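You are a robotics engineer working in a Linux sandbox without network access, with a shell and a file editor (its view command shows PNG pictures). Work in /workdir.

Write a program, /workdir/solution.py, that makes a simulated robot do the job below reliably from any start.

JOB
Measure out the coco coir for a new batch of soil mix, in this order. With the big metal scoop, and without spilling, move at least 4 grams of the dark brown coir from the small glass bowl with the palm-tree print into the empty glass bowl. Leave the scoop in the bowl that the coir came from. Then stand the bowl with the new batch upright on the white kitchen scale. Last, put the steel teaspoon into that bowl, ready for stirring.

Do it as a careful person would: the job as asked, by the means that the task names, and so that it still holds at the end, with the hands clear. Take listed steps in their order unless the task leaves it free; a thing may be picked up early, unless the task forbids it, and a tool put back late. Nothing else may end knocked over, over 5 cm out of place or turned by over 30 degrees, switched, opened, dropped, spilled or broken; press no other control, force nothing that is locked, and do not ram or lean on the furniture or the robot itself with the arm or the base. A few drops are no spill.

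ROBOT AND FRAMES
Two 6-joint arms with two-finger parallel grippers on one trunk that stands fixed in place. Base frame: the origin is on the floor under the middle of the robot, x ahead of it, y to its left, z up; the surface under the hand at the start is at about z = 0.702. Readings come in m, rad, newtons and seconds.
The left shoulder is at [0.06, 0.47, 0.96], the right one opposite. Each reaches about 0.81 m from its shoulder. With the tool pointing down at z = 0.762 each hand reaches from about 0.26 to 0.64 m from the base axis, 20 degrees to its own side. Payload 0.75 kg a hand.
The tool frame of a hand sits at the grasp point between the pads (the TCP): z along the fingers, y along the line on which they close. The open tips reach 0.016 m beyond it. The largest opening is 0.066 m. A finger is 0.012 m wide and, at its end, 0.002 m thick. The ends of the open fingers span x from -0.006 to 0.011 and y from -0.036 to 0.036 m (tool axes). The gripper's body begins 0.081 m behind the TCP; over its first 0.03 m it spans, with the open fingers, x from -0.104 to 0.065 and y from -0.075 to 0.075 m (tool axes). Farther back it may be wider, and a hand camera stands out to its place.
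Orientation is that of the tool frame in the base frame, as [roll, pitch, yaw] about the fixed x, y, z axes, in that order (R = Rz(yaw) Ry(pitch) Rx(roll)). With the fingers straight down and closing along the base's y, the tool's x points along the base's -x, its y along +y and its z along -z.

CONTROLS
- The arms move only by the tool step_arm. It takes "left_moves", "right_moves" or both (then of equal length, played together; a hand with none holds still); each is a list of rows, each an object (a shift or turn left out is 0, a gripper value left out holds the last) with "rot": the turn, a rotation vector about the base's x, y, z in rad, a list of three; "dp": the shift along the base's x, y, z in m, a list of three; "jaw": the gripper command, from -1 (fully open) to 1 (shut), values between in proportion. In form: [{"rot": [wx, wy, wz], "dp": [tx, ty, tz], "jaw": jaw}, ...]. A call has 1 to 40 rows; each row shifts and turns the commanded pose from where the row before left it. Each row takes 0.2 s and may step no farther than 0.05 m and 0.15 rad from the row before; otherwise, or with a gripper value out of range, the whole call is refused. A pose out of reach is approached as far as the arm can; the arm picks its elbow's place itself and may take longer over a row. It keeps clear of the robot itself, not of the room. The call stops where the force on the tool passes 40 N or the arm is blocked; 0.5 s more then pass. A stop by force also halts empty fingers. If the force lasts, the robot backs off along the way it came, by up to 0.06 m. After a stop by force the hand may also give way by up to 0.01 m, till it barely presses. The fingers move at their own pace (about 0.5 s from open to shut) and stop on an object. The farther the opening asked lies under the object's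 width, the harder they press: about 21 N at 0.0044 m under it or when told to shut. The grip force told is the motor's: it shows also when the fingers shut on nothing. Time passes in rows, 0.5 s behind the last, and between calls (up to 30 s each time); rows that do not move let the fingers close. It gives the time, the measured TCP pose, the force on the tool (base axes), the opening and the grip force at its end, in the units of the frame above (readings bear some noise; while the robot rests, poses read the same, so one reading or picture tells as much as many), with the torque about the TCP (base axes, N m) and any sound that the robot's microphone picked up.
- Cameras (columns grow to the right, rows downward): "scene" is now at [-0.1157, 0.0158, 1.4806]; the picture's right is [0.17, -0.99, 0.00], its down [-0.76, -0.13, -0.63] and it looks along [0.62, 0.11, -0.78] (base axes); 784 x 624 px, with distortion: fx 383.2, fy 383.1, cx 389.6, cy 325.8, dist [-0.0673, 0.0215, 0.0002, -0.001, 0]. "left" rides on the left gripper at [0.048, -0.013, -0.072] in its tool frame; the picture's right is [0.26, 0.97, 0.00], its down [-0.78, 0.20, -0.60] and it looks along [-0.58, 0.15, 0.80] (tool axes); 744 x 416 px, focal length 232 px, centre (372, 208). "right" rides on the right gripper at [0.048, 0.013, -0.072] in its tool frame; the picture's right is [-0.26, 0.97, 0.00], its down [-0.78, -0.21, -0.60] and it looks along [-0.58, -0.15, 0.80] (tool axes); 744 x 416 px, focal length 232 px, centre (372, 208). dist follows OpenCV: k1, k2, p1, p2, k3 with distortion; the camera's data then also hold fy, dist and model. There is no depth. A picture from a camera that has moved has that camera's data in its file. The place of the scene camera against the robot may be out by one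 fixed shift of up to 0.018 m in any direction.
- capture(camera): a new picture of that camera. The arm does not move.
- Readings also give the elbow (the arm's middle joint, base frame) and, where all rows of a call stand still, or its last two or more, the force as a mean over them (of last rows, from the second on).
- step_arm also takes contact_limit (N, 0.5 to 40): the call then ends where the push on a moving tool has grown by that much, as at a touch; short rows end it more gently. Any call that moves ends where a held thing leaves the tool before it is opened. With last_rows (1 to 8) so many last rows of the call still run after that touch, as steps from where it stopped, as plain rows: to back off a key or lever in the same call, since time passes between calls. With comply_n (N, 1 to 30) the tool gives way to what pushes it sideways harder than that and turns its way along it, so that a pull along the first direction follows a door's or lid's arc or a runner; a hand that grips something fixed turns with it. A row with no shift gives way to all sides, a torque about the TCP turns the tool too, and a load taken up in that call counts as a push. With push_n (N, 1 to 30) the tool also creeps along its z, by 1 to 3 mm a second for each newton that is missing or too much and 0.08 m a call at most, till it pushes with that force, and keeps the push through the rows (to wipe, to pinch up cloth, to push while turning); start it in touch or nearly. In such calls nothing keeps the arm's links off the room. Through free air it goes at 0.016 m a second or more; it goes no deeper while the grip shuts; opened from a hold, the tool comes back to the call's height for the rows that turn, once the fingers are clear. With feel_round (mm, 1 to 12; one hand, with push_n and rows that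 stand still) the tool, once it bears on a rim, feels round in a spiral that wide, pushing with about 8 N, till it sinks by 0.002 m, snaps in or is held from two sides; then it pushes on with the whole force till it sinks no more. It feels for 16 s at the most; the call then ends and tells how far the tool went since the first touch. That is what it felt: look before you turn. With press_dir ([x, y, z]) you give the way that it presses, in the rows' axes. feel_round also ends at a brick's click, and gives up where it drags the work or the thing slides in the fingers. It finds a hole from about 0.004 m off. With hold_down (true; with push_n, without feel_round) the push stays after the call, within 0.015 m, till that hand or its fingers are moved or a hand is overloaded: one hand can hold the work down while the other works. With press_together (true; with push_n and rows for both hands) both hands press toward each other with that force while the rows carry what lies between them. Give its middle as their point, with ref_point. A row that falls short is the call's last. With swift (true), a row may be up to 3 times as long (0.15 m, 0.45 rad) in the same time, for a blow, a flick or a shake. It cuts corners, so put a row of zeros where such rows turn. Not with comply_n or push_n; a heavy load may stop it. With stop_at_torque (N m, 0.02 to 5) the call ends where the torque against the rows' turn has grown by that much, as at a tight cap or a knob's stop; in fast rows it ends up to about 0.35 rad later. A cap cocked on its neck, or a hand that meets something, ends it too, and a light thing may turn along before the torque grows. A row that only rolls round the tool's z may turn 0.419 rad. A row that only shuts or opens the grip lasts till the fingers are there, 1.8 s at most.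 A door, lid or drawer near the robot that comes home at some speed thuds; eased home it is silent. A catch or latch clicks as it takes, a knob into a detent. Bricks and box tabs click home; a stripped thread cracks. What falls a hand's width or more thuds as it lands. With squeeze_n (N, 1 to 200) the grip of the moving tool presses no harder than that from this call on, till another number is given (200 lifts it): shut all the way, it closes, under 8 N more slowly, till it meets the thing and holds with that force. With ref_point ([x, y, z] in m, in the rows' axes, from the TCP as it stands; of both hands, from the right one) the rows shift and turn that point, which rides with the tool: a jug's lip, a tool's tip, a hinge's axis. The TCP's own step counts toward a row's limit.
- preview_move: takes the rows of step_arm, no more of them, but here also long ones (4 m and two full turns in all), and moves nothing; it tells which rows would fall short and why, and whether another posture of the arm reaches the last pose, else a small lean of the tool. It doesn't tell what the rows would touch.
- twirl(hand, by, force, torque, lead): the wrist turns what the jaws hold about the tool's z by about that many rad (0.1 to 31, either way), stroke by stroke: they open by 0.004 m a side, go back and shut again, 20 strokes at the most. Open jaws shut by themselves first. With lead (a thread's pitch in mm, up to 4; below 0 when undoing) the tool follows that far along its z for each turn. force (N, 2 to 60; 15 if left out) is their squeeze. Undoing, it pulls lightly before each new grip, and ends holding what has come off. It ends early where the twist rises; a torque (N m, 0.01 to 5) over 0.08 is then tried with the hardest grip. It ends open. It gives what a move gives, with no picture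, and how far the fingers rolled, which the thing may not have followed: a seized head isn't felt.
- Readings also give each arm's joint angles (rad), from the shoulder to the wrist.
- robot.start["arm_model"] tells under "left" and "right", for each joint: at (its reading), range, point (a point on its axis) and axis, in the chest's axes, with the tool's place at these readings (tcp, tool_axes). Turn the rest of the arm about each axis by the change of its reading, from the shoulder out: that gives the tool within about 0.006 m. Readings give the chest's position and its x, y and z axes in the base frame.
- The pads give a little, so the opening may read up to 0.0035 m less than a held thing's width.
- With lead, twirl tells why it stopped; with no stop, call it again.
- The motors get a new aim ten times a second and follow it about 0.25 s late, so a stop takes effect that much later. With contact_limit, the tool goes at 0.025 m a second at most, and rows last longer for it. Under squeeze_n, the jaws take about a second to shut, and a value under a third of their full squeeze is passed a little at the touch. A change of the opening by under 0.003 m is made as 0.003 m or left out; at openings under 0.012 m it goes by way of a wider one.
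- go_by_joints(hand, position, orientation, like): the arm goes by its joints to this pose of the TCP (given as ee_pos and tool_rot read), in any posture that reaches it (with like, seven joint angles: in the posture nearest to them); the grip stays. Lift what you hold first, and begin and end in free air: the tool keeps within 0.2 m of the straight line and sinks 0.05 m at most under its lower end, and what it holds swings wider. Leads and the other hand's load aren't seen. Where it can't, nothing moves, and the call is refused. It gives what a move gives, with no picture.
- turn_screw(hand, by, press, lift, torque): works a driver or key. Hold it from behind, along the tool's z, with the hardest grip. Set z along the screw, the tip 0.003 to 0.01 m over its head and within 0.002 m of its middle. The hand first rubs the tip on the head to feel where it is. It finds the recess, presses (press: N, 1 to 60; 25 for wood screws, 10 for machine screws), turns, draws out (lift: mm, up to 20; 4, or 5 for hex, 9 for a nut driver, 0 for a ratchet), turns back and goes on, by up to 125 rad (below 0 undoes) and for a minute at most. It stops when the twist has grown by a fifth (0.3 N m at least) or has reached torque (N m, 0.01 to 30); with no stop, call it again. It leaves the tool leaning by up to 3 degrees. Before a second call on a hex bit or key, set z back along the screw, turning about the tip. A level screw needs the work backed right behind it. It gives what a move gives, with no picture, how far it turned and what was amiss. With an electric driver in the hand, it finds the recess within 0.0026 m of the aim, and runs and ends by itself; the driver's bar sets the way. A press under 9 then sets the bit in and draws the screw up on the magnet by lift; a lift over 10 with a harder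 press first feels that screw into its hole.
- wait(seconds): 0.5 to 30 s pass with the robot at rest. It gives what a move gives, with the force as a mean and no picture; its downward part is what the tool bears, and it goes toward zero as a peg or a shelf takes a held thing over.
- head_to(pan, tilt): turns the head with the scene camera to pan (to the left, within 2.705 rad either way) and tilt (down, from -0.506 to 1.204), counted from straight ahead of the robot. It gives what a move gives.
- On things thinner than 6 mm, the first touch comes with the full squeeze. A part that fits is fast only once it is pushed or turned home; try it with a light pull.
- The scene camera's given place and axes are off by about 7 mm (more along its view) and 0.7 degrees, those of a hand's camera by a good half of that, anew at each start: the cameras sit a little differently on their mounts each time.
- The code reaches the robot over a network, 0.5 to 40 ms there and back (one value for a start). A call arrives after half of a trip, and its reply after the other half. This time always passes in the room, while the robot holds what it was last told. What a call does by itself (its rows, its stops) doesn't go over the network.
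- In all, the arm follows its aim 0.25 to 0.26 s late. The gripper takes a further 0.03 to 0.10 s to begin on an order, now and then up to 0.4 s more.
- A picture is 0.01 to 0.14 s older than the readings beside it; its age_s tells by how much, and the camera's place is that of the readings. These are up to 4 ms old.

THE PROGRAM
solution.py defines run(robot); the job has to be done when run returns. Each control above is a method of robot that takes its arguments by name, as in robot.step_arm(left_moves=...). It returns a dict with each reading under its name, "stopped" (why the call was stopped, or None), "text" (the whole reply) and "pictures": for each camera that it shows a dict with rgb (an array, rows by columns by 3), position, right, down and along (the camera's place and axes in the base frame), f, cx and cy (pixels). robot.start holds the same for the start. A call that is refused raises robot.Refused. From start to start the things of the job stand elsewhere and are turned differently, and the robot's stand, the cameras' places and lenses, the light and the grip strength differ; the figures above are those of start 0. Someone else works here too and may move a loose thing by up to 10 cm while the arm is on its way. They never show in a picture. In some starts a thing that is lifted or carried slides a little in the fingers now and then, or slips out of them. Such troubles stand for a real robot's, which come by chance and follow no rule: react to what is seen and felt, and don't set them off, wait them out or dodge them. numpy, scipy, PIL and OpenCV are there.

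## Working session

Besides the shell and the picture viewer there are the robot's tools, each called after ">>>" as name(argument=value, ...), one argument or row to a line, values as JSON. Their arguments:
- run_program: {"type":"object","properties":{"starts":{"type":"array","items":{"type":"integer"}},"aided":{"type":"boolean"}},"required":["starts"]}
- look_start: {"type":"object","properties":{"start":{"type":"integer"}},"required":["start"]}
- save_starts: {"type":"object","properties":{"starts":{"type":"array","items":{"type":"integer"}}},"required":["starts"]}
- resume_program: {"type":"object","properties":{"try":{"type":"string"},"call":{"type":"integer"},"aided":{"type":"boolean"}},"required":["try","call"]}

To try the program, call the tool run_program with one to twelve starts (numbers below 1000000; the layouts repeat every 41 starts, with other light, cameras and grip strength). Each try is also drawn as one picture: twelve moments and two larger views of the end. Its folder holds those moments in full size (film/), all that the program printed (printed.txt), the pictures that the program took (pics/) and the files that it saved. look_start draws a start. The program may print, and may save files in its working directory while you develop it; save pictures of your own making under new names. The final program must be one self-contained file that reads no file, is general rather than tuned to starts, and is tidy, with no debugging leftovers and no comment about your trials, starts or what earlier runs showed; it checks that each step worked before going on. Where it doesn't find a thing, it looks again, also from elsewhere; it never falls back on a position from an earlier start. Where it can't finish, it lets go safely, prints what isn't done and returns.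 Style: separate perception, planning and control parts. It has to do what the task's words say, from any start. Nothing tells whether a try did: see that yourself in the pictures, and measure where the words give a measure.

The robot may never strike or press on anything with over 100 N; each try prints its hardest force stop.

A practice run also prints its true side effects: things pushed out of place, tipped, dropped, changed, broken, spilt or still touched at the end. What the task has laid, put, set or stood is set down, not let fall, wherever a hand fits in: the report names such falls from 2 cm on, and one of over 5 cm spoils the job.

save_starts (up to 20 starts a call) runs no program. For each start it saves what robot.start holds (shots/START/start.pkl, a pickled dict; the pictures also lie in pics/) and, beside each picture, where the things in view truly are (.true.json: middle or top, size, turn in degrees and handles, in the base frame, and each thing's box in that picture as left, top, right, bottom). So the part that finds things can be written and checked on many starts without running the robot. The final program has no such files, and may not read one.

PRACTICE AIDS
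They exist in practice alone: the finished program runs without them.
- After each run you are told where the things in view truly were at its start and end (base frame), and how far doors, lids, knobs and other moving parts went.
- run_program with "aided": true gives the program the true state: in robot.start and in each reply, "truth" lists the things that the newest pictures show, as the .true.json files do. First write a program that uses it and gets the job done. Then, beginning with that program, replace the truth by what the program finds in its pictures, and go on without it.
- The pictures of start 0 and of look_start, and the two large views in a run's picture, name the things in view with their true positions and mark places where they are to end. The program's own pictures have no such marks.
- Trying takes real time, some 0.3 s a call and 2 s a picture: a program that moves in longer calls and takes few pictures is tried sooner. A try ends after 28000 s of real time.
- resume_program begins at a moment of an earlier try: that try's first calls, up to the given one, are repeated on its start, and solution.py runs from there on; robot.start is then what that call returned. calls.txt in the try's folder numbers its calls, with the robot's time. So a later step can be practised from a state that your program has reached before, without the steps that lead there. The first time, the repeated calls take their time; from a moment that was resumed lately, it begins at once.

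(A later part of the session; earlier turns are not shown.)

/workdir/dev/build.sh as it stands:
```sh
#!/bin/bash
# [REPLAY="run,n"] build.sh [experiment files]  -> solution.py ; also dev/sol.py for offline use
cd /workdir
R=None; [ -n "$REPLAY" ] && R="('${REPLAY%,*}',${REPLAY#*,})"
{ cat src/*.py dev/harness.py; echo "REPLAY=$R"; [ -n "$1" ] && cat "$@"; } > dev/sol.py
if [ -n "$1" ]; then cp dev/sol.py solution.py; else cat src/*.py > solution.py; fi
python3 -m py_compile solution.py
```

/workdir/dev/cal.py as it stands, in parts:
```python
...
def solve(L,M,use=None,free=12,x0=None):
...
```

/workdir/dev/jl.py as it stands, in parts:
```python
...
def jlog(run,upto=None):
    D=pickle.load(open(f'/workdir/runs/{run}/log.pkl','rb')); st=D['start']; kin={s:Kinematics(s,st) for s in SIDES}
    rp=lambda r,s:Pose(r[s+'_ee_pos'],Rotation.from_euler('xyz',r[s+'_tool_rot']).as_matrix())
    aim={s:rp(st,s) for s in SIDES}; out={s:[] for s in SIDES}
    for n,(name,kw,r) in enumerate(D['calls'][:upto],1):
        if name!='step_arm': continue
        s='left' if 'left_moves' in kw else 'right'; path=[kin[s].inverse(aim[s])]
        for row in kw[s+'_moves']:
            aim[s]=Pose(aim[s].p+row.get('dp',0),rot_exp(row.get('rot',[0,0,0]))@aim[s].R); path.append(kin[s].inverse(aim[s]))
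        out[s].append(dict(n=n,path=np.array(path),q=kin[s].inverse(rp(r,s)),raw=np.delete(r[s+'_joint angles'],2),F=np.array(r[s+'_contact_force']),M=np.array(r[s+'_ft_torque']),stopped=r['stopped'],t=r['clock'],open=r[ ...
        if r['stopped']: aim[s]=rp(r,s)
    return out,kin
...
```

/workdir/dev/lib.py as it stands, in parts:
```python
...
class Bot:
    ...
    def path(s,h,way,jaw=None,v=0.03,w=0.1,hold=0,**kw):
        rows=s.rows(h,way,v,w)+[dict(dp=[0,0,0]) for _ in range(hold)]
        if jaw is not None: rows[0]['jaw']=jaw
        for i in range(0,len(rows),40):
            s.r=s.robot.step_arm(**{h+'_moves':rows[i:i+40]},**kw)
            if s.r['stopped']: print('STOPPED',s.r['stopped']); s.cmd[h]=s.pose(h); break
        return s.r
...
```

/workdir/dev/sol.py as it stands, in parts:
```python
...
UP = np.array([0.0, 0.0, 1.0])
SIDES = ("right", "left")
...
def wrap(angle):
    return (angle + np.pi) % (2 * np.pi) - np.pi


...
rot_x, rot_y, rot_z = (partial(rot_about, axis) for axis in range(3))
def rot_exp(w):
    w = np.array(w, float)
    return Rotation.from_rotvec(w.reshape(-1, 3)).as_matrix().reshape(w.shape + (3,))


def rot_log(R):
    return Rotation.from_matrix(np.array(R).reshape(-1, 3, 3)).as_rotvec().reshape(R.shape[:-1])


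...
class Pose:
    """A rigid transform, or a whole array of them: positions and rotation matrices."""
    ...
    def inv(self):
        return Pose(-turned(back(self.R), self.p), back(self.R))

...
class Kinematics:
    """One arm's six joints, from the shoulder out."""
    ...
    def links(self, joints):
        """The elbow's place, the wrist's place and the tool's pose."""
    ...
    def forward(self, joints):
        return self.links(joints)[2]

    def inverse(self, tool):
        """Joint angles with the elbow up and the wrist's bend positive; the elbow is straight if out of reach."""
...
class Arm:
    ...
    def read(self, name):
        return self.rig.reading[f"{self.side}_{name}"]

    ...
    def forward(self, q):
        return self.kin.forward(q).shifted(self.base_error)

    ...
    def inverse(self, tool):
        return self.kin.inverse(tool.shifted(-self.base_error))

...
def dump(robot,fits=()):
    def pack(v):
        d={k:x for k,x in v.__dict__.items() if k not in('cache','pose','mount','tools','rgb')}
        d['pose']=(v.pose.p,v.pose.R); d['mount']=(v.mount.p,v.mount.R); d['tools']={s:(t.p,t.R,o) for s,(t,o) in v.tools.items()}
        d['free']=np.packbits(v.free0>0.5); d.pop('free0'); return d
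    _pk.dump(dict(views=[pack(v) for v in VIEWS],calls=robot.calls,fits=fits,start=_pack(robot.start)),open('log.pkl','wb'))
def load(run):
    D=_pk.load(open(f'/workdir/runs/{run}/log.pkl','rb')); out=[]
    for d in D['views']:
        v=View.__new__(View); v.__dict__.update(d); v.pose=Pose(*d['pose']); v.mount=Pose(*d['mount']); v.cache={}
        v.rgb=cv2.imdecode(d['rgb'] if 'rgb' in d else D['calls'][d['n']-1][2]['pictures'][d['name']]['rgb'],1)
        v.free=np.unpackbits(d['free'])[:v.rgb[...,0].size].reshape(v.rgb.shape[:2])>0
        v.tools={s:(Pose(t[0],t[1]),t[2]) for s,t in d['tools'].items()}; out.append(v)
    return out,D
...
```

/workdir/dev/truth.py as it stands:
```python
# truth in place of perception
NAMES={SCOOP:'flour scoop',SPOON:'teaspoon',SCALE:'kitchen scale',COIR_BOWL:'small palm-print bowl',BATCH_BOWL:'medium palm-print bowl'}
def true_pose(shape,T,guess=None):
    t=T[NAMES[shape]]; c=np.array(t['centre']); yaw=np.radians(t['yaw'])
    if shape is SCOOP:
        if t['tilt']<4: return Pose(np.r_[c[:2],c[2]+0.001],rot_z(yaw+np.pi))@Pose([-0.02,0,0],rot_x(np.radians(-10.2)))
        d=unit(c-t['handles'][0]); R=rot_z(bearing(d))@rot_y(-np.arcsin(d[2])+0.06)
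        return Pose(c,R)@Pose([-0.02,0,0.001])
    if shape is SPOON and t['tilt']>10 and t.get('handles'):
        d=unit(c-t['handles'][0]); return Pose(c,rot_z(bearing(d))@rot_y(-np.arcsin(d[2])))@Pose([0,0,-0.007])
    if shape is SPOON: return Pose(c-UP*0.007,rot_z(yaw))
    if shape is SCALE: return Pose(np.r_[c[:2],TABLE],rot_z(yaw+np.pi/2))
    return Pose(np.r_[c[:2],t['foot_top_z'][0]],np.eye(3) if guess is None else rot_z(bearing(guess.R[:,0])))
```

```bash
cd /workdir/dev; export OMP_NUM_THREADS=1 OPENBLAS_NUM_THREADS=1; ./build.sh dev/truth.py dev/trace.py; cat > g1.py <<'E'
from jl import *
import glob,os
rows=[]
for run in sorted(os.listdir('/workdir/runs')):
    if not os.path.exists(f'/workdir/runs/{run}/log.pkl') or run[:3]<'015' or run[:3] in('016','019'): continue
    try: L,kin=jlog(run)
    except Exception as e: print(run,e); continue
    for s in SIDES:
        way=np.zeros(6)
        for e in L[s]:
            d=np.diff(e['path'],axis=0)
            for x in d: way=np.clip(way+x/0.02,-1,1)
            rows.append(dict(run=run,s=s,n=e['n'],cmd=e['path'][-1],q=e['q'],raw=e['raw'],way=way.copy(),last=d[-1],nrow=len(d),F=e['F'],M=e['M'],stopped=bool(e['stopped']),open=e['open'],path=e['path']))
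pickle.dump(rows,open('/workdir/dev/track.pkl','wb'))
print(len(rows))
Q=np.array([r['q'] for r in rows]); RAW=np.array([r['raw'] for r in rows]); C=np.array([r['cmd'] for r in rows])
print('q-raw',((Q-RAW)*1000).mean(0).round(1),((Q-RAW)*1000).std(0).round(1))
print('q-cmd',((Q-C)*1000).mean(0).round(1),((Q-C)*1000).std(0).round(1))
print('raw-cmd',((RAW-C)*1000).mean(0).round(1),((RAW-C)*1000).std(0).round(1))
E
python3 g1.py
```

```text
2357
q-raw [-0.1 -1.5  1.8  0.  -0.5  0.7] [0.8 0.9 1.3 1.4 1.3 1.5]
q-cmd [-4.4  2.9 -2.8  3.  18.6 -2.9] [ 9.1 25.6 28.3 28.5 29.3 28.3]
raw-cmd [-4.3  4.4 -4.6  2.9 19.  -3.6] [ 9.2 25.6 28.5 28.2 29.2 28.1]
```

```bash
cd /workdir/dev; export OMP_NUM_THREADS=1 OPENBLAS_NUM_THREADS=1; cat > g2.py <<'E'
from sol import *; import pickle
np.set_printoptions(linewidth=200,suppress=True)
rows=[r for r in pickle.load(open('track.pkl','rb')) if not r['stopped']]
st=pickle.load(open('/workdir/runs/018_start0/log.pkl','rb'))['start']; kin={s:Kinematics(s,st) for s in SIDES}
def axes(k,q):
    q=np.moveaxis(q,-1,0); W=rot_z(k.sign*q[0]); F=W@rot_y(q[1]+q[2]); A=F@rot_z(k.sign*q[3]); B=A@rot_y(q[4])
    return np.stack([k.sign*W[...,2],W[...,1],W[...,1],k.sign*F[...,2],A[...,1],k.sign*B[...,2]],-2)
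def grav(k,q):
    el,wr,T=k.links(q); ax=axes(k,q); sh=k.shoulder+0*el; org=np.stack([sh,sh,el,wr,wr,wr],-2)
    g=-UP; f=[]
    tq=lambda p,m:(ax*np.cross(p[...,None,:]-org,g)).sum(-1)*m
    f.append(tq(el,np.array([1,1,0,0,0,0]))); f.append(tq(wr,np.array([1,1,1,0,0,0])))
    for j in range(3): f.append((ax*np.cross(T.R[...,j][...,None,:],g)).sum(-1))
    return np.stack(f,-1)  # n,6,5
for s in SIDES:
    R=[r for r in rows if r['s']==s and (r['open']>0.03)]
    C=np.array([r['cmd'] for r in R]); E=np.array([r['q'] for r in R])-C; Wy=np.array([r['way'] for r in R]); G=grav(kin[s],C)
    La=np.array([r['last'] for r in R])
    print(s,len(R))
    for j in range(6):
        X=np.c_[np.ones(len(R)),Wy[:,j],La[:,j],G[:,j]]; w=np.ones(len(R))
        for it in range(10):
            b=np.linalg.lstsq(X*w[:,None],E[:,j]*w,rcond=None)[0]; r=E[:,j]-X@b; w=1/np.sqrt(1+(r/0.008)**2)
        print(j+1,(b*1000).round(0),'std',(E[:,j].std()*1000).round(1),'->',(r.std()*1000).round(1),'mad',(np.median(np.abs(r))*1000).round(1))
E
python3 g2.py
```

```text
right 709
1 [-5. -3. 20.  0.  0.  0.  0.  0.] std 8.9 -> 8.6 mad 5.4
2 [-26. -17. -53. -82. 112.  10.  -8.   2.] std 21.8 -> 9.0 mad 5.0
3 [  25.   -6. -191.    0. -113.   -9.   11.   -7.] std 20.6 -> 12.9 mad 7.6
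4 [  3.  -5.  23.  -0.   0.  13. -15.  13.] std 25.0 -> 18.9 mad 6.6
5 [ 20.   3. -90.   0.   0.   8. -26.  22.] std 19.8 -> 11.9 mad 8.0
6 [-6. -3. 15.  0.  0.  3. -3.  0.] std 26.3 -> 25.9 mad 10.4
left 760
1 [-4. -1. 15.  0.  0.  0.  0.  0.] std 7.1 -> 6.9 mad 4.6
2 [ -50.  -18.  -31. -146.  190.    8.   11.    1.] std 23.4 -> 11.2 mad 4.4
3 [ 148.   -9. -123.   -0. -553.   -9.  -17.    4.] std 39.3 -> 33.0 mad 10.1
4 [ -1.  -2. -39.   0.   0.  15.  18.   8.] std 25.1 -> 22.8 mad 4.9
5 [ 19.   4. -39.   0.   0.  16.  26.  20.] std 37.3 -> 30.9 mad 10.3
6 [ -7.   3. -36.   0.   0.  -9.   4.   0.] std 25.5 -> 25.9 mad 8.6
```

```bash
cd /workdir/dev; export OMP_NUM_THREADS=1 OPENBLAS_NUM_THREADS=1; cat > g3.py <<'E'
exec(open('g2.py').read().split("for s in SIDES:\n    R=")[0])
allrows=pickle.load(open('track.pkl','rb'))
# print Cartesian error series for one run
import sys
run,s=sys.argv[1:3]
for r in allrows:
    if r['run']==run and r['s']==s and r['nrow']>2:
        A=kin[s].forward(r['cmd']); B=kin[s].forward(r['q'])
        print(r['n'],r['nrow'],'S' if r['stopped'] else ' ',r['q'].round(1),'dq',((r['q']-r['cmd'])*1000).round().astype(int),'way',r['way'].round().astype(int),'dp',((B.p-A.p)*1000).round().astype(int),'dRtool',(rot_log(A.R.T@B.R)*1000).round().astype(int),'dRbase',(rot_log(B.R@A.R.T)*1000).round().astype(int))
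E
python3 g3.py 018_start0 right | head -70
```

```text
1 14   [-0.2 -0.3  1.9  0.   1.5 -0. ] dq [ -7  21 -26  18  21  -8] way [-1 -1  1  0 -1 -1] dp [3 1 2] dRtool [-18  17   0] dRbase [20 14  2]
4 14   [-0.1  0.1  1.9  0.5  1.2 -1.8] dq [-10   0 -17  -8  58  16] way [ 1  1  1  1 -1 -1] dp [-6 -2  5] dRtool [-39  -6  15] dRbase [10 40  4]
7 10   [ 0.3 -0.5  2.6  0.9  0.7 -0.7] dq [-35   1 -13   6  49 -24] way [ 1 -1  1  1 -1  1] dp [ 1 -3  4] dRtool [-18   8   0] dRbase [11 10 13]
10 11   [ 0.4  0.5  1.2 -0.2  1.9 -0.2] dq [-13 -18  12  24   3 -10] way [ 1  1 -1 -1  1  1] dp [-3 -2  4] dRtool [-28  -6  -6] dRbase [26 10 -8]
13 8   [0.7 0.7 1.1 0.7 1.4 0.2] dq [ -8 -21  35   5  -1 -10] way [ 1  1 -1  1 -1  1] dp [-2 -6  2] dRtool [-3  6  5] dRbase [-1  8 -2]
16 10   [ 1.1  0.7  1.  -0.6  1.4  1.2] dq [ -3 -12  44   9 -16  -9] way [ 1  1 -1 -1 -1  1] dp [-3 -5 -8] dRtool [  7  16 -23] dRbase [-16  19  12]
19 20   [ 0.9  0.7  1.   0.   1.1 -1.5] dq [ -3   6 -20  13  56  -6] way [-1  1 -1  1 -1 -1] dp [-4 -4  0] dRtool [-42  -7   3] dRbase [-26  34   1]
22 14   [ 1.4  0.1  1.8 -0.7  1.6 -1.5] dq [-10  35 -38  20  36 -25] way [ 1 -1  1 -1  1 -1] dp [ 0  2 -2] dRtool [-41 -22 -17] dRbase [-36  26 -21]
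25 32   [ 0.9 -0.   1.6  0.   1.7  0.6] dq [ -5  11   5   4   7 -11] way [-1 -1 -1  1  1  1] dp [ 0 -1 -5] dRtool [ 9 21 -6] dRbase [-14  19   6]
28 8   [-0.2 -0.4  1.9  0.   1.5 -0. ] dq [-15  17 -25  20  27 -19] way [-1 -1  1  1 -1 -1] dp [1 0 3] dRtool [-18  19  -2] dRbase [20 16  4]
55 12   [ 1.   0.3  1.8  0.   1.2 -0.2] dq [-17 -24  20  14  14 -12] way [ 1  1 -1  1 -1 -1] dp [-1 -9  5] dRtool [-18   7   9] dRbase [  0  18 -12]
58 13   [ 0.7  0.5  1.6  0.1  1.4 -1.6] dq [-3 -6 -4  2 38  3] way [-1  1 -1  1  1 -1] dp [-3 -4  6] dRtool [-28  -4   6] dRbase [-16  24  -3]
63 29   [ 0.9  0.4  1.9 -0.   1.   1.5] dq [  4 -36  17 -12   3   5] way [ 1  1  1 -1 -1  1] dp [ 0 -2 10] dRtool [-15 -13  -5] dRbase [  6 -17   9]
69 3   [ 0.9  0.5  1.9 -0.   1.   1.5] dq [  1 -34  19 -12  -1  10] way [ 1  1  1  0 -1  0] dp [ 1 -2  9] dRtool [-16 -11   3] dRbase [  7 -18   0]
70 4   [ 0.9  0.6  2.  -0.   0.9  1.5] dq [  3 -33  19 -10   0   8] way [ 1  1  1  0 -1  0] dp [ 0 -1  9] dRtool [-14  -9  -1] dRbase [  6 -15   3]
72 17   [0.7 0.5 2.  0.1 0.7 2.2] dq [ 13 -34  24 -28  16  19] way [-1  1 -1  1 -1  1] dp [-6 -4  9] dRtool [ -4 -19 -16] dRbase [-18  -6  18]
77 5   [0.7 0.5 1.9 0.1 0.8 2.2] dq [ 10  10  22 -29   6  32] way [-1 -1 -1  0  1  0] dp [-9 -8 -9] dRtool [ 19 -42   4] dRbase [-43  17   0]
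78 3   [0.6 0.2 1.9 0.4 0.7 1.9] dq [ 15  10  -1 -55  10  58] way [-1 -1  0  1 -1 -1] dp [-5 -3 -7] dRtool [ 13 -42   5] dRbase [-43  13  -3]
82 16   [ 1.   0.1  2.2 -0.4  0.6  1.2] dq [-9  2 11 13 -2 -8] way [ 1 -1  1 -1 -1 -1] dp [-1 -5 -4] dRtool [ 8 14  8] dRbase [-6 14 -9]
87 14   [ 1.1  0.6  1.8 -0.6  0.8 -0. ] dq [-14 -31  12  43  -1 -52] way [ 1  1  0 -1 -1  1] dp [ 0 -3  9] dRtool [-26 -11  -1] dRbase [10 26  1]
94 3   [ 1.1  0.7  1.8 -0.7  0.8  0. ] dq [ -7 -29  28  31   0 -37] way [-1  1 -1  0 -1  0] dp [-4 -7  5] dRtool [-22   2  -7] dRbase [-5 23  2]
96 4   [ 1.1  0.7  1.7 -0.7  0.7  0. ] dq [ -9 -30  28  43  -3 -50] way [-1  1 -1 -1 -1  1] dp [-4 -7  5] dRtool [-29   1  -8] dRbase [-4 30  3]
100 3   [ 1.   0.7  1.8 -0.7  0.7 -0. ] dq [-11  17   9  40  -6 -44] way [-1 -1  1  1  1 -1] dp [ -5  -9 -12] dRtool [-41  19 -16] dRbase [-23  43   0]
101 15   [ 1.1  0.9  1.1 -0.5  1.1 -1.1] dq [-10  -5 -16  38  37 -31] way [ 1  1  1 -1 -1  1] dp [ 0 -4  5] dRtool [-33 -14   4] dRbase [-12  32 -13]
118 23   [ 0.6  0.8  1.3  1.   1.2 -2. ] dq [ -4  -2 -11 -14  36  16] way [-1  1  1  1 -1 -1] dp [-3 -3  4] dRtool [-27  -5   3] dRbase [-8 17 20]
119 40   [ 1.1  0.8  1.2 -0.3  1.  -1.2] dq [-11  -9   3  43  32 -40] way [ 1  1 -1 -1  1  1] dp [-3 -7  1] dRtool [-41 -16  -3] dRbase [-18  40  -2]
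120 10   [ 1.1  0.9  1.1 -0.5  1.1 -1.1] dq [ -8  42   0  31  27 -29] way [ 1 -1 -1  1  1 -1] dp [ -4 -12 -27] dRtool [-77   3 -26] dRbase [-63  50  -6]
121 36   [ 1.2  0.6  1.6 -0.1  0.5 -2.4] dq [  7  -3 -14 -17  60  25] way [-1  1  1  1 -1 -1] dp [-3 -4  1] dRtool [-33 -27   4] dRbase [-41   9 -10]
138 40   [ 0.8  0.9  1.2  1.4  1.1 -2.3] dq [ -2   0 -13 -35  26  31] way [-1  1  0  1  1  1] dp [-3 -3  1] dRtool [-32   1   2] dRbase [-16   6  27]
139 11   [ 0.8  1.   1.3  1.8  1.1 -2.2] dq [ -3  -4  -5 -27  16  21] way [-1  1  1  1  1  1] dp [-2 -2  3] dRtool [-23   4   1] dRbase [-4  3 23]
141 26   [ 1.2  0.6  1.6 -0.1  0.5 -2.4] dq [  1  38 -23  -7  65  14] way [ 1 -1  1 -1 -1  1] dp [ -2  -8 -20] dRtool [-54 -61   7] dRbase [-75  28 -12]
142 30   [ 1.1  0.7  1.4 -0.5  0.9 -1.2] dq [ -1  -7   0  39  33 -43] way [-1  1 -1 -1  1  1] dp [-5 -5  1] dRtool [-36 -14 -12] dRbase [-28  29   2]
148 12   [ 1.1  0.6  1.7 -0.5  0.6 -1.4] dq [ -1  33 -20  57  51 -52] way [-1 -1  1 -1 -1 -1] dp [ -4  -7 -15] dRtool [-67 -26  -7] dRbase [-59  41 -11]
167 37   [ 0.8  0.7  1.4  0.4  1.  -2.2] dq [ -4  38 -33  -6  66  12] way [ 1 -1  1 -1 -1  1] dp [ -5  -5 -12] dRtool [-58 -39  13] dRbase [-43  56  10]
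169 5   [ 0.7  0.6  1.4  0.4  1.  -2.2] dq [ -2  44 -12  -8  50   4] way [-1 -1  1 -1  1  1] dp [ -8  -8 -20] dRtool [-70 -39  12] dRbase [-53  60  14]
170 8   [ 0.9  0.5  1.3 -0.2  1.2 -2.2] dq [ -2  46 -17   7  54  -9] way [ 1 -1 -1 -1  1  1] dp [ -3  -6 -20] dRtool [-62 -54  -9] dRbase [-65  52  -6]
174 12   [ 1.3  0.8  1.  -0.8  1.4 -2.4] dq [  1   9 -17   6  38 -11] way [ 1  1 -1 -1  1 -1] dp [-2 -4  1] dRtool [-17 -27  -5] dRbase [-25   6 -20]
178 40   [-0.2 -0.4  1.9 -0.   1.5 -0. ] dq [-13  21 -30  16  21 -29] way [-1 -1  1  1  1  1] dp [ 4 -1  3] dRtool [-14  12 -14] dRbase [13 11 16]
199 16   [1.  0.4 1.4 0.2 0.8 1.8] dq [  2 -14  12 -32  14  21] way [ 1  1 -1  1 -1  1] dp [-1 -7  1] dRtool [  7 -25  -3] dRbase [-24  -7  -6]
202 19   [ 1.6  0.7  1.1 -0.7  0.8  1.7] dq [  0 -20  38 -11  -5  18] way [ 1  1 -1 -1 -1 -1] dp [ 1 -6 -1] dRtool [ 9 -3  3] dRbase [-6 -1 -8]
205 25   [-0.2 -0.4  1.9 -0.   1.5 -0. ] dq [-15   7 -13  20  14 -23] way [-1 -1  1  1  1 -1] dp [0 0 2] dRtool [-17   7  -6] dRbase [17  5  9]
212 22   [1.2 0.7 1.  0.1 0.6 2.1] dq [  7  -9  12 -46  19  43] way [ 1  1 -1  1 -1  1] dp [-1 -5 -3] dRtool [  9 -30   0] dRbase [-28  -4 -15]
215 16   [0.8 0.8 1.1 1.  0.9 2.5] dq [  4 -16  -4 -51  17  46] way [-1  1  1  1 -1 -1] dp [-2 -3  6] dRtool [-16 -25  -2] dRbase [-29  -2   6]
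218 24   [-0.2 -0.4  1.9 -0.   1.5 -0. ] dq [-18  24 -34  25  21 -17] way [-1 -1  1 -1  1 -1] dp [ 5 -1  4] dRtool [-23  10   4] dRbase [24  7  0]
262 21   [1.3 0.5 1.  0.  0.8 0.6] dq [ -7 -16  25  13  -1 -17] way [ 1  1 -1  1 -1  1] dp [ 1 -5 -1] dRtool [ 1  9 -3] dRbase [-7  3  6]
265 40   [0.8 0.8 1.  1.  0.7 2.6] dq [ -1 -14  10 -60  16  59] way [ 0  1 -1  1 -1 -1] dp [-1 -6 -2] dRtool [-23 -33  13] dRbase [-40  13  -3]
269 24   [-0.2 -0.4  1.9 -0.   1.5 -0. ] dq [-22  18 -31  27  20 -23] way [-1 -1  1 -1  1 -1] dp [ 4 -1  4] dRtool [-23   7   2] dRbase [24  4  2]
```

```bash
cd /workdir/dev; export OMP_NUM_THREADS=1 OPENBLAS_NUM_THREADS=1; cat > g4.py <<'E'
exec(open('g2.py').read().split("for s in SIDES:\n    R=")[0])
allrows=pickle.load(open('track.pkl','rb'))
seg={}
for r in allrows:
    k=(r['run'],r['s']); r['seg']=seg.get(k,0)
    if r['stopped']: seg[k]=r['seg']+1
def jac(k,q):
    T=k.forward(q); out=[]
    for j in range(6):
        d=np.zeros(6); d[j]=1e-5
        U=Pose(T.p+d[:3],T.R@rot_exp(d[3:])); out.append(wrap(k.inverse(U)-q)/1e-5)
    return np.stack(out,-1)
for s in SIDES:
    R=[r for r in allrows if r['s']==s and r['open']>0.03 and r['seg']==0 and not r['stopped'] and r['cmd'][4]>0.35 and r['cmd'][2]>0.6]
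    C=np.array([r['cmd'] for r in R]); E=np.array([r['q'] for r in R])-C; Wy=np.array([r['way'] for r in R]); G=grav(kin[s],C); J=jac(kin[s],C); n=len(R)
    I=np.eye(6); 
    blocks=[J, np.tile(I,(n,1,1)), Wy[:,:,None]*I]+[G[:,:,m,None]*I for m in range(5)]
    X=np.concatenate(blocks,-1).reshape(n*6,-1); y=E.ravel(); w=np.ones(n*6)
    for it in range(10):
        b=np.linalg.solve((X.T*w)@X+1e-4*np.eye(X.shape[1]),X.T@(w*y)); r=y-X@b; w=1/(1+(r/0.008)**2)
    print(s,n); 
    for nm,v in zip(['cart','const','way','elbow','wrist','gx','gy','gz'],b.reshape(-1,6)): print(nm.ljust(6),(v*1000).round(1))
    r=r.reshape(n,6); print('std',(E.std(0)*1000).round(1),'->',(r.std(0)*1000).round(1),'mad',(np.median(np.abs(r),0)*1000).round(1))
E
python3 g4.py
```

```text
right 584
cart   [ -0.   -0.9   8.2 -15.1 -11.7  -0.2]
const  [ 0.6  8.4  4.1  0.1  1.1 -0.2]
way    [ -3.3 -18.2  -7.9  -3.1  -3.8  -3.7]
elbow  [ 0.  51.4  0.   0.   0.   0. ]
wrist  [0.  6.7 8.8 0.  0.  0. ]
gx     [ 0.   2.8 -1.2  0.8  2.8 -2.3]
gy     [ 0.  -0.5  0.8 -1.1 -1.4 -1.6]
gz     [ 0.   1.2 -1.1 12.6  8.9  0. ]
std [ 9.  21.6 22.2 26.3 20.8 27.6] -> [4.2 6.2 7.9 7.1 6.8 8.2] mad [2.4 3.8 4.4 3.2 4.3 3.9]
left 662
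cart   [ -0.1   0.3   8.7  13.9 -15.1   0.1]
const  [-0.1 11.3 13.9 -0.1 -0.8 -0.1]
way    [ -3.3 -18.7  -6.7  -3.3  -4.3  -4.4]
elbow  [ 0.  60.4  0.   0.   0.   0. ]
wrist  [  0.    0.8 -23.7   0.    0.    0. ]
gx     [ 0.   0.1  3.5 -2.5 -1.2 -0.9]
gy     [ 0.   2.  -1.1  1.6  0.4  0.2]
gz     [ 0.   0.6 -5.  11.3  4.6  0. ]
std [ 6.5 20.  26.3 17.4 21.7 15.3] -> [4.2 5.9 9.5 5.2 8.  6.7] mad [2.4 3.4 6.  3.3 5.4 4.6]
```

```bash
cd /workdir/dev; export OMP_NUM_THREADS=1 OPENBLAS_NUM_THREADS=1; cat > g5.py <<'E'
exec(open('g4.py').read().split("for s in SIDES:\n    R=")[0])
starts={}
def feats(R,band):
    X=[];Y=[]
    for r in R:
        k=kin[r['s']]; G=grav(k,r['cmd']); I=np.eye(6)
        cols=[G[1,0]*I[1],G[1,1]*I[1],G[1,4]*I[1],G[2,1]*I[2],G[2,4]*I[2],G[3,4]*I[3],G[4,4]*I[4],I[1],I[2],I[4]]+list(r['way']*I)+list(r['last']*I)
        X.append(np.array(cols).T); Y.append(r['q']-r['cmd'])
    return np.array(X),np.array(Y)
R=[r for r in allrows if r['open']>0.03 and not r['stopped'] and r['cmd'][4]>0.35 and r['cmd'][2]>0.6 and r['nrow']>2]
X,Y=feats(R,0.02); n=len(R); keys=sorted({(r['run'],r['s'],r['seg']) for r in R}); idx=np.array([keys.index((r['run'],r['s'],r['seg'])) for r in R])
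J=np.array([jac(kin[r['s']],r['cmd']) for r in R]); Z=np.zeros((n,6,len(keys),6)); Z[np.arange(n),:,idx]=J
A=np.concatenate([X,Z.reshape(n,6,-1)],-1).reshape(n*6,-1); y=Y.ravel(); w=np.ones(n*6)
for it in range(10):
    b=np.linalg.solve((A.T*w)@A+np.diag([1e-5]*X.shape[2]+[0.02]*(6*len(keys))),A.T@(w*y)); r=y-A@b; w=1/(1+(r/0.008)**2)
print('e2 w2 g2 w3 g3 g4 g5 c2 c3 c5',(b[:10]*1000).round(1),'way',(b[10:16]*1000).round(1),'last',(b[16:22]*1000).round(1))
r=r.reshape(n,6); print('std',(r.std(0)*1000).round(1),'mad',(np.median(np.abs(r),0)*1000).round(1))
for k,key in enumerate(keys):
    if (idx==k).sum()>5:
        st=pickle.load(open(f'/workdir/runs/{key[0]}/log.pkl','rb'))['start'] if key[2]==0 else None
        R0=Rotation.from_euler('xyz',st[key[1]+'_tool_rot']).as_matrix() if st else None
        print(key,(idx==k).sum(),(b[22+6*k:28+6*k]*1000).round(),'' if st is None else ((rot_log(R0.T@rot_y(np.pi))*1000).round(),st[key[1]+'_ee_pos']))
E
python3 g5.py
```

```text
e2 w2 g2 w3 g3 g4 g5 c2 c3 c5 [41.8 25.3  1.2 14.7 -0.1  7.4  4.5  2.3  1.6  0.5] way [ -2.1 -17.7  -5.8  -1.8  -3.1  -1.4] last [-50.6 -33.6 -61.9 -61.1 -50.2 -50.6]
std [3.2 5.1 6.4 3.4 4.7 4.7] mad [1.9 3.  3.5 1.9 2.8 2.7]
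('015_start1', 'left', 0) 10 [  1.  -1.  10.  19. -14.  -2.] (array([12., -9., -2.]), [0.3465, 0.07, 0.9676])
('015_start1', 'right', 0) 14 [ -0.  -0.   6.  -7. -17.  -1.] (array([ -2., -11.,   2.]), [0.3894, -0.3263, 1.0409])
('015_start14', 'left', 0) 10 [ -1.   0.  13.  21. -12.  -0.] (array([13., -9., -4.]), [0.3534, 0.0224, 0.9978])
('015_start14', 'right', 0) 15 [ -0.  -1.   6. -12. -13.  -2.] (array([-4., -5., -1.]), [0.3425, -0.2395, 1.0979])
('015_start16', 'left', 0) 43 [  0.  -1.  10.  15. -16.   1.] (array([ 11., -10.,  -2.]), [0.3944, 0.138, 0.9677])
('015_start16', 'right', 0) 31 [ -0.  -1.   7. -14. -11.   1.] (array([-7., -7.,  2.]), [0.262, -0.1242, 1.0949])
('015_start22', 'left', 0) 39 [  0.   0.   7.  11. -19.  -0.] (array([ 7., -9., -2.]), [0.3559, 0.2195, 1.0092])
('015_start22', 'right', 0) 24 [  1.  -1.  11. -18. -13.   1.] (array([-11.,  -9.,  -0.]), [0.3463, -0.0725, 1.0241])
('015_start28', 'left', 0) 10 [ -1.   1.   9.  18. -11.   0.] (array([11., -3., -0.]), [0.2762, 0.09, 1.0855])
('015_start28', 'right', 0) 15 [  1.  -1.   7. -16. -14.  -0.] (array([-9., -7., -0.]), [0.3139, -0.1647, 1.0415])
('015_start34', 'left', 0) 10 [  1.   0.   6.  11. -16.  -2.] (array([ 8., -9., -2.]), [0.3763, 0.2688, 1.0044])
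('015_start34', 'right', 0) 20 [ -1.  -1.   9. -18. -13.  -0.] (array([-11.,  -7.,   1.]), [0.2778, -0.0836, 1.0752])
('015_start40', 'left', 0) 10 [ -1.   1.  10.  16. -13.   2.] (array([12., -7., -2.]), [0.3413, 0.0959, 1.042])
('015_start40', 'right', 0) 15 [ -1.  -1.   9. -15. -13.   2.] (array([-9., -7.,  1.]), [0.3152, -0.1617, 1.0569])
('015_start7', 'left', 0) 12 [  0.  -0.   8.  17. -13.  -0.] (array([11., -7., -2.]), [0.3306, 0.1266, 0.9899])
('015_start7', 'right', 0) 15 [  1.  -0.   9. -17. -14.   0.] (array([-11.,  -9.,   1.]), [0.3359, -0.1116, 1.0022])
('017_start1', 'left', 0) 10 [  1.  -1.  10.  20. -12.  -4.] (array([12., -9., -2.]), [0.3465, 0.07, 0.9676])
('017_start1', 'right', 0) 18 [ -0.  -0.   6.  -6. -17.  -1.] (array([ -2., -11.,   2.]), [0.3894, -0.3263, 1.0409])
('017_start1', 'right', 10) 6 [ 3.  1.  5. -2. 10. -5.] 
('017_start22', 'left', 0) 37 [  0.  -0.   7.  10. -18.   0.] (array([ 7., -9., -2.]), [0.3559, 0.2195, 1.0092])
('017_start22', 'right', 0) 20 [ -1.  -1.  11. -21. -13.   0.] (array([-11.,  -9.,  -0.]), [0.3463, -0.0725, 1.0241])
('017_start29', 'left', 0) 49 [  0.   0.  10.  18. -13.  -0.] (array([12., -7., -2.]), [0.3447, 0.082, 0.9678])
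('017_start29', 'right', 0) 48 [ -1.  -1.   9. -13. -12.  -0.] (array([-11.,  -5.,   0.]), [0.3237, -0.1435, 1.0287])
('017_start34', 'left', 0) 36 [  1.  -0.   7.  10. -16.  -3.] (array([ 8., -9., -2.]), [0.3763, 0.2688, 1.0044])
('017_start34', 'right', 0) 24 [ -1.  -1.   9. -19. -13.   1.] (array([-11.,  -7.,   1.]), [0.2778, -0.0836, 1.0752])
('017_start40', 'left', 0) 42 [ -1.   0.  11.  17. -15.  -0.] (array([12., -7., -2.]), [0.3413, 0.0959, 1.042])
('017_start40', 'right', 0) 19 [  0.  -1.   8. -14. -14.   3.] (array([-9., -7.,  1.]), [0.3152, -0.1617, 1.0569])
('017_start40', 'right', 1) 10 [  4.   2.   4. -15.   2.  -6.] 
('017_start7', 'left', 0) 42 [  1.   0.   9.  16. -15.   1.] (array([11., -7., -2.]), [0.3306, 0.1266, 0.9899])
('017_start7', 'right', 0) 20 [ -0.   0.   9. -16. -13.  -3.] (array([-11.,  -9.,   1.]), [0.3359, -0.1116, 1.0022])
('018_start0', 'left', 0) 34 [ -0.   1.   7.  16. -13.  -1.] (array([11., -7., -2.]), [0.3181, 0.1555, 1.0617])
('018_start0', 'right', 0) 30 [ -0.  -2.   9. -18. -11.  -1.] (array([-9., -7.,  4.]), [0.2777, -0.0833, 1.0783])
('018_start2', 'left', 0) 18 [ -0.  -1.  11.  19. -14.  -1.] (array([13., -9., -2.]), [0.3476, 0.0675, 0.9873])
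('018_start2', 'right', 0) 14 [  0.  -0.   8. -14. -14.   1.] (array([-8., -9.,  1.]), [0.3672, -0.2006, 1.0341])
('018_start3', 'left', 0) 29 [ -0.   1.   9.  18. -14.   1.] (array([11., -7.,  1.]), [0.3302, 0.1289, 1.0527])
('018_start3', 'right', 0) 19 [ -0.  -1.   8. -14. -15.  -0.] (array([-4., -9.,  2.]), [0.3238, -0.1432, 1.0635])
('018_start4', 'left', 0) 46 [  1.   1.   8.  12. -15.  -2.] (array([ 7., -9., -0.]), [0.372, 0.191, 1.0273])
('018_start4', 'left', 2) 11 [ 5. -6. 25. 13. 24. 10.] 
('018_start4', 'left', 4) 11 [  8.  -3.  20. -23. -15.   2.] 
('018_start4', 'left', 5) 8 [  7.  -4.  23. -28. -12.   6.] 
('018_start4', 'right', 0) 32 [ -0.   0.   8. -16. -14.  -0.] (array([-11.,  -7.,  -0.]), [0.3316, -0.1256, 1.012])
('018_start5', 'left', 0) 16 [  0.   1.   9.  18. -12.   0.] (array([13., -7., -2.]), [0.2801, 0.075, 1.054])
('018_start5', 'right', 0) 19 [ -0.  -1.   7. -15. -12.  -1.] (array([-9., -7., -1.]), [0.3166, -0.1591, 1.0395])
('018_start6', 'left', 0) 16 [  0.  -0.   7.  14. -16.   1.] (array([ 9., -9.,  0.]), [0.3762, 0.1838, 1.0126])
('018_start6', 'right', 0) 15 [ -0.  -1.   8. -16. -11.   1.] (array([-9., -7.,  2.]), [0.3327, -0.1209, 1.0388])
```

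```bash
cd /workdir/dev; export OMP_NUM_THREADS=1 OPENBLAS_NUM_THREADS=1; cat > g6.py <<'E'
exec(open('g4.py').read().split("for s in SIDES:\n    R=")[0])
def sag(k,q):
    G=grav(k,q); return np.array([0,0.042*G[1,0]+0.031*G[1,1],0.02*G[2,1],0.0074*G[3,4],0.0045*G[4,4],0])
PL=np.array([2.1,17.7,5.8,1.8,3.1,1.4])/1000
ST={}
def true_cmd(r):
    k=kin[r['s']]; key=(r['run'],r['s'])
    if key not in ST:
        st=pickle.load(open(f'/workdir/runs/{r["run"]}/log.pkl','rb'))['start']; A=Pose(st[r['s']+'_ee_pos'],Rotation.from_euler('xyz',st[r['s']+'_tool_rot']).as_matrix())
        q=k.inverse(A); B=k.forward(q-sag(k,q)); ST[key]=(B.p-A.p,A.R.T@B.R)
    dp,dR=ST[key]; T=k.forward(r['cmd']); return k.inverse(Pose(T.p+dp,T.R@dR))
R=[r for r in allrows if r['seg']==0 and not r['stopped'] and r['cmd'][4]>0.35 and r['cmd'][2]>0.6 and r['nrow']>2]
for r in R:
    c=true_cmd(r); r['res']=r['q']-c-sag(kin[r['s']],c)+PL*r['way']+0.05*r['last']; r['z']=kin[r['s']].forward(r['q']).p[2]
def rep(name,S):
    E=np.array([r['res'] for r in S]); print(name,len(S),'med',(np.median(E,0)*1000).round(1),'mad',(np.median(np.abs(E-np.median(E,0)),0)*1000).round(1),'std',(E.std(0)*1000).round(1))
    G=np.array([grav(kin[r['s']],r['q']) for r in S]); Wy=np.array([r['way'] for r in S])
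    for j in range(6):
        lever=G[:,j,1]+0.2*G[:,j,4]; X=np.c_[lever,Wy[:,j]]; w=np.ones(len(S))
        for it in range(8):
            b=np.linalg.solve((X.T*w)@X+1e-6*np.eye(2),X.T@(w*E[:,j])); e=E[:,j]-X@b; w=1/(1+(e/0.006)**2)
        print('   ',j+1,(b*1000).round(1),end='')
    print()
rep('open',[r for r in R if r['open']>0.027])
rep('scoop',[r for r in R if 0.009<r['open']<0.02 and r['s']=='right' and r['z']>0.8])
rep('bowl',[r for r in R if 0.002<r['open']<0.005 and r['s']=='left' and r['z']>0.79])
for run in sorted({r['run'] for r in R}):
  for s in SIDES:
    S=[r for r in R if r['run']==run and r['s']==s and r['open']>0.027]
    E=np.array([r['res'] for r in S]); Wy=np.array([r['way'] for r in S])
    if len(S)>15: print(run,s,len(S),'med',(np.median(E,0)*1000).round(),'fric',(np.median(E*Wy,0)*1000).round())
E
python3 g6.py
```

```text
open 1004 med [ 0.4  1.7  3.4 -2.7 -2.9  0.7] mad [2.  3.6 4.4 2.7 4.3 3.7] std [3.8 5.9 7.9 5.4 6.7 6.9]
    1 [ 0.  -0.2]    2 [3.7 0. ]    3 [11.9 -0.1]    4 [ 4.6 -0.8]    5 [ 3.7 -0.1]    6 [ 0.  -0.6]
scoop 193 med [-0.7  3.8  4.8  0.2 -5.3 -1.3] mad [1.2 4.4 5.7 3.9 5.  5.7] std [2.2 6.3 8.5 6.8 7.1 9.2]
    1 [ 0.  -0.3]    2 [10.6 -4.3]    3 [16.9 -2.7]    4 [-5.2 -0.3]    5 [ 1.9 -1.2]    6 [0.  1.1]
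bowl 25 med [ 0.2 12.7  0.3 -6.2 -1.4  1.9] mad [1.5 6.9 2.1 2.4 5.7 4.1] std [2.9 9.8 5.7 3.8 6.  5.9]
    1 [0.  0.7]    2 [20.4 -8.9]    3 [4.4 0.4]    4 [183.8  -1.3]    5 [178.8   1. ]    6 [ 0.  -1.2]
015_start16 right 31 med [ 1.  2.  2. -5. -4.  3.] fric [ 0.  1. -1.  1.  0.  1.]
015_start16 left 44 med [ 2.  4.  4. -4. -3.  2.] fric [ 1.  3. -0. -1. -3. -2.]
015_start22 right 24 med [ 2.  7. -1. -4. -3.  4.] fric [-2. -5. -1. -0. -3.  2.]
015_start22 left 40 med [-0. -2.  6. -3. -4.  1.] fric [-0. -3.  1.  0.  1.  1.]
015_start34 right 20 med [ 2.  2.  3. -2. -3.  0.] fric [ 1. -1. -2. -2. -1.  0.]
017_start1 right 18 med [-1. -0.  2. -1. -0. -1.] fric [-0.  0. -1. -1. -1. -1.]
017_start22 right 22 med [ 2.  5.  2. -4. -4.  2.] fric [-1.  0.  2. -1. -1.  1.]
017_start22 left 41 med [ 1. -0.  5. -3. -3.  1.] fric [-0. -1.  1.  0. -1. -1.]
017_start29 right 52 med [-0. -6.  6. -4. -5.  1.] fric [ 0.  2.  1. -4.  5. -1.]
017_start29 left 51 med [-1.  1.  5. -4. -2. -1.] fric [-1.  0. -0. -2. -1. -1.]
017_start34 right 28 med [ 2.  3.  4. -2. -4.  2.] fric [ 0.  2. -1.  0. -0. -2.]
017_start34 left 40 med [ 0.  0.  2. -2. -2.  3.] fric [-0.  1.  0. -0. -1. -0.]
017_start40 right 21 med [-1.  2.  3. -3. -4.  3.] fric [-1.  2. -2. -1. -2. -2.]
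017_start40 left 46 med [ 3.  0.  5. -3. -2.  4.] fric [ 1.  1. -0. -1. -1. -1.]
017_start7 right 22 med [ 2.  1.  9. -3. -6.  1.] fric [-0.  1.  3. -3.  2. -1.]
017_start7 left 48 med [-1.  3.  2. -3. -2. -1.] fric [ 0.  0.  0.  0. -2. -0.]
018_start0 right 34 med [ 0.  2.  1. -2. -1. -0.] fric [ 0. -0. -1. -0. -1. -1.]
018_start0 left 38 med [-1.  2.  5. -2. -4. -1.] fric [-0.  1. -2. -1. -0. -1.]
018_start2 right 16 med [ 0.  3. -0. -1. -1.  1.] fric [-2.  2. -1.  0.  1. -1.]
018_start2 left 18 med [ 0.  1.  6. -5. -5.  2.] fric [ 0.  0.  4. -2.  3. -2.]
018_start3 right 21 med [-1.  1.  2. -1. -4. -1.] fric [ 0. -0.  1.  2.  3.  1.]
018_start3 left 29 med [-2.  4.  3. -1. -3. -3.] fric [-1. -2.  0. -1. -1. -0.]
018_start4 right 34 med [ 2.  2.  4. -4. -4.  1.] fric [ 1.  2. -0. -1.  2. -1.]
018_start4 left 48 med [-1.  4. -0. -3. -1.  2.] fric [-1.  1. -1. -0. -1. -2.]
018_start5 right 23 med [-0.  2.  3. -1. -4. -1.] fric [ 1.  2.  0. -1.  2.  1.]
018_start5 left 16 med [ 0.  2.  3. -4. -1. -0.] fric [-1.  1.  2. -0. -1. -1.]
018_start6 right 17 med [ 2.  4.  1. -4. -3.  2.] fric [-1.  0.  1.  0.  3. -1.]
018_start6 left 16 med [ 0.  1.  4. -2. -3.  0.] fric [-1.  1.  2.  0.  0. -1.]
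```

```bash
cd /workdir/dev; export OMP_NUM_THREADS=1 OPENBLAS_NUM_THREADS=1; cat > g7.py <<'E'
exec(open('g4.py').read().split("for s in SIDES:\n    R=")[0])
I=np.eye(6); Q0={}
def q0(r):
    key=(r['run'],r['s'])
    if key not in Q0:
        st=pickle.load(open(f'/workdir/runs/{r["run"]}/log.pkl','rb'))['start']; Q0[key]=kin[r['s']].inverse(Pose(st[r['s']+'_ee_pos'],Rotation.from_euler('xyz',st[r['s']+'_tool_rot']).as_matrix()))
    return Q0[key]
def F(k,q,names):
    G=grav(k,q); f={f'{n}{j+1}':G[j,m]*I[j] for j in range(6) for m,n in enumerate('ewxyz')}; f.update({f'c{j+1}':I[j] for j in range(6)})
    return np.array([f[n] for n in names]).T
R=[r for r in allrows if r['seg']==0 and not r['stopped'] and r['cmd'][4]>0.35 and r['cmd'][2]>0.6 and r['nrow']>2 and r['open']>0.027]
for r in R:
    r['J']=jac(kin[r['s']],r['cmd']); r['M']=r['J']@np.linalg.inv(jac(kin[r['s']],q0(r)))
def way_of(band):
    W={}
    for r in allrows:
        w=W.get((r['run'],r['s']),np.zeros(6))
        for x in np.diff(r['path'],axis=0): w=np.clip(w+x/band,-1,1)
        W[r['run'],r['s']]=r['way']=w
def fit(names,free0=False):
    X=np.array([np.c_[F(kin[r['s']],r['cmd'],names)-r['M']@F(kin[r['s']],q0(r),names),r['way'][:,None]*I,r['last'],r['M'][:,1:3] if free0 else np.zeros((6,0))] for r in R]); Y=np.array([r['q']-r['cmd'] for r in R])
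    A=X.reshape(-1,X.shape[-1]); y=Y.ravel(); w=np.ones(len(y))
    for it in range(10):
        b=np.linalg.solve((A.T*w)@A+1e-5*np.eye(A.shape[1]),A.T@(w*y)); e=y-A@b; w=1/(1+(e/0.008)**2)
    e=e.reshape(-1,6); ec=np.array([np.linalg.solve(r['J'],x) for r,x in zip(R,e)])
    print(dict(zip(names,(b*1000).round(1).tolist())),(b[len(names):]*1000).round(1)); print('  std',(e.std(0)*1000).round(1),'cart mean',(ec.mean(0)*1000).round(1),'std',(ec.std(0)*1000).round(1))
    return e
way_of(np.array([2.5,18,7,2,3.5,2])/1000)
fit('e2 w2 w3 z4 z5'.split())
fit('e2 w2 w3 z4 z5'.split(),True)
fit('e2 w2 w3 z4 z5 z2 z3 x4 x5 x6 c2 c3'.split())
e=fit('e2 w2 w3 z4 z5 z2 z3 x4 x5 x6 c2 c3'.split(),True)
C=np.array([r['cmd'] for r in R]); Wy=np.array([r['way'] for r in R]); La=np.array([r['last'] for r in R])
print(np.corrcoef(e.T).round(2))
print('vs way');print(np.corrcoef(e.T,Wy.T)[:6,6:].round(2)); print('vs q');print(np.corrcoef(e.T,C.T)[:6,6:].round(2)); print('vs last');print(np.corrcoef(e.T,La.T)[:6,6:].round(2))
E
python3 g7.py
```

```text
{'e2': 13.0, 'w2': 35.1, 'w3': 12.2, 'z4': 8.8, 'z5': 4.3} [ -2.2 -14.9  -6.4  -2.2  -3.2  -1.5 -49.1]
  std [3.4 5.7 7.  4.3 5.1 6.3] cart mean [-0.5  0.  -1.3 -0.4  0.7 -0.6] std [1.3 1.3 2.3 5.1 4.1 3.8]
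{'e2': 13.0, 'w2': 39.0, 'w3': 20.9, 'z4': 8.7, 'z5': 4.2} [ -2.2 -15.6  -6.3  -2.2  -3.2  -1.5 -49.6   1.7   2.5]
  std [3.4 5.6 7.  4.3 5.1 6.3] cart mean [-0.1  0.  -0.1 -0.2 -1.2 -0.4] std [1.3 1.2 2.2 4.1 3.6 3.3]
{'e2': 33.7, 'w2': 14.4, 'w3': -9.8, 'z4': 8.6, 'z5': 4.1, 'z2': 1.1, 'z3': 1.1, 'x4': -1.2, 'x5': -0.5, 'x6': -2.1, 'c2': 6.2, 'c3': 6.5} [ -2.  -15.2  -6.5  -2.1  -3.1  -1.7 -50.4]
  std [3.4 5.6 7.  4.1 5.1 6.1] cart mean [-0.4  0.1 -1.  -0.4  0.7 -0.5] std [1.4 1.2 2.3 4.7 3.8 3.5]
{'e2': 22.4, 'w2': 29.7, 'w3': 14.0, 'z4': 8.5, 'z5': 4.1, 'z2': 0.3, 'z3': -0.4, 'x4': -1.4, 'x5': -1.0, 'x6': -2.3, 'c2': 2.7, 'c3': 1.6} [ -2.  -15.7  -6.1  -2.1  -3.1  -1.7 -51.5   1.3   2.7]
  std [3.4 5.5 7.  4.1 5.1 6.1] cart mean [-0.1  0.  -0.1 -0.2 -1.  -0.4] std [1.3 1.1 2.2 4.1 3.5 3.3]
[[ 1.    0.    0.02 -0.34 -0.12  0.62]
 [ 0.    1.   -0.52  0.11  0.19 -0.1 ]
 [ 0.02 -0.52  1.    0.05 -0.66 -0.03]
 [-0.34  0.11  0.05  1.    0.03 -0.71]
 [-0.12  0.19 -0.66  0.03  1.   -0.08]
 [ 0.62 -0.1  -0.03 -0.71 -0.08  1.  ]]
vs way
[[-0.01  0.06 -0.05  0.05 -0.07 -0.01]
 [ 0.09 -0.02 -0.11 -0.04 -0.01  0.06]
 [ 0.1   0.1  -0.01 -0.02 -0.05 -0.03]
 [ 0.09 -0.   -0.    0.04 -0.04  0.01]
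 [-0.04 -0.03  0.03  0.13  0.    0.03]
 [ 0.02  0.05 -0.04 -0.01 -0.03  0.01]]
vs q
[[-0.01  0.06 -0.08  0.   -0.03 -0.06]
 [ 0.16  0.09 -0.09 -0.03 -0.01  0.  ]
 [ 0.02  0.09 -0.04  0.01 -0.1  -0.06]
 [ 0.04 -0.02 -0.   -0.03  0.02 -0.04]
 [-0.03 -0.03  0.05  0.07 -0.05  0.05]
 [-0.04  0.07 -0.04  0.07 -0.04 -0.02]]
vs last
[[-0.01  0.01  0.01  0.09 -0.06 -0.08]
 [ 0.1   0.03 -0.04 -0.06 -0.    0.05]
 [ 0.11  0.12 -0.06  0.02 -0.07 -0.05]
 [ 0.06  0.02 -0.01 -0.02 -0.03  0.03]
 [-0.05  0.02 -0.    0.14 -0.01  0.  ]
 [ 0.01  0.03 -0.06 -0.02  0.03  0.02]]
```

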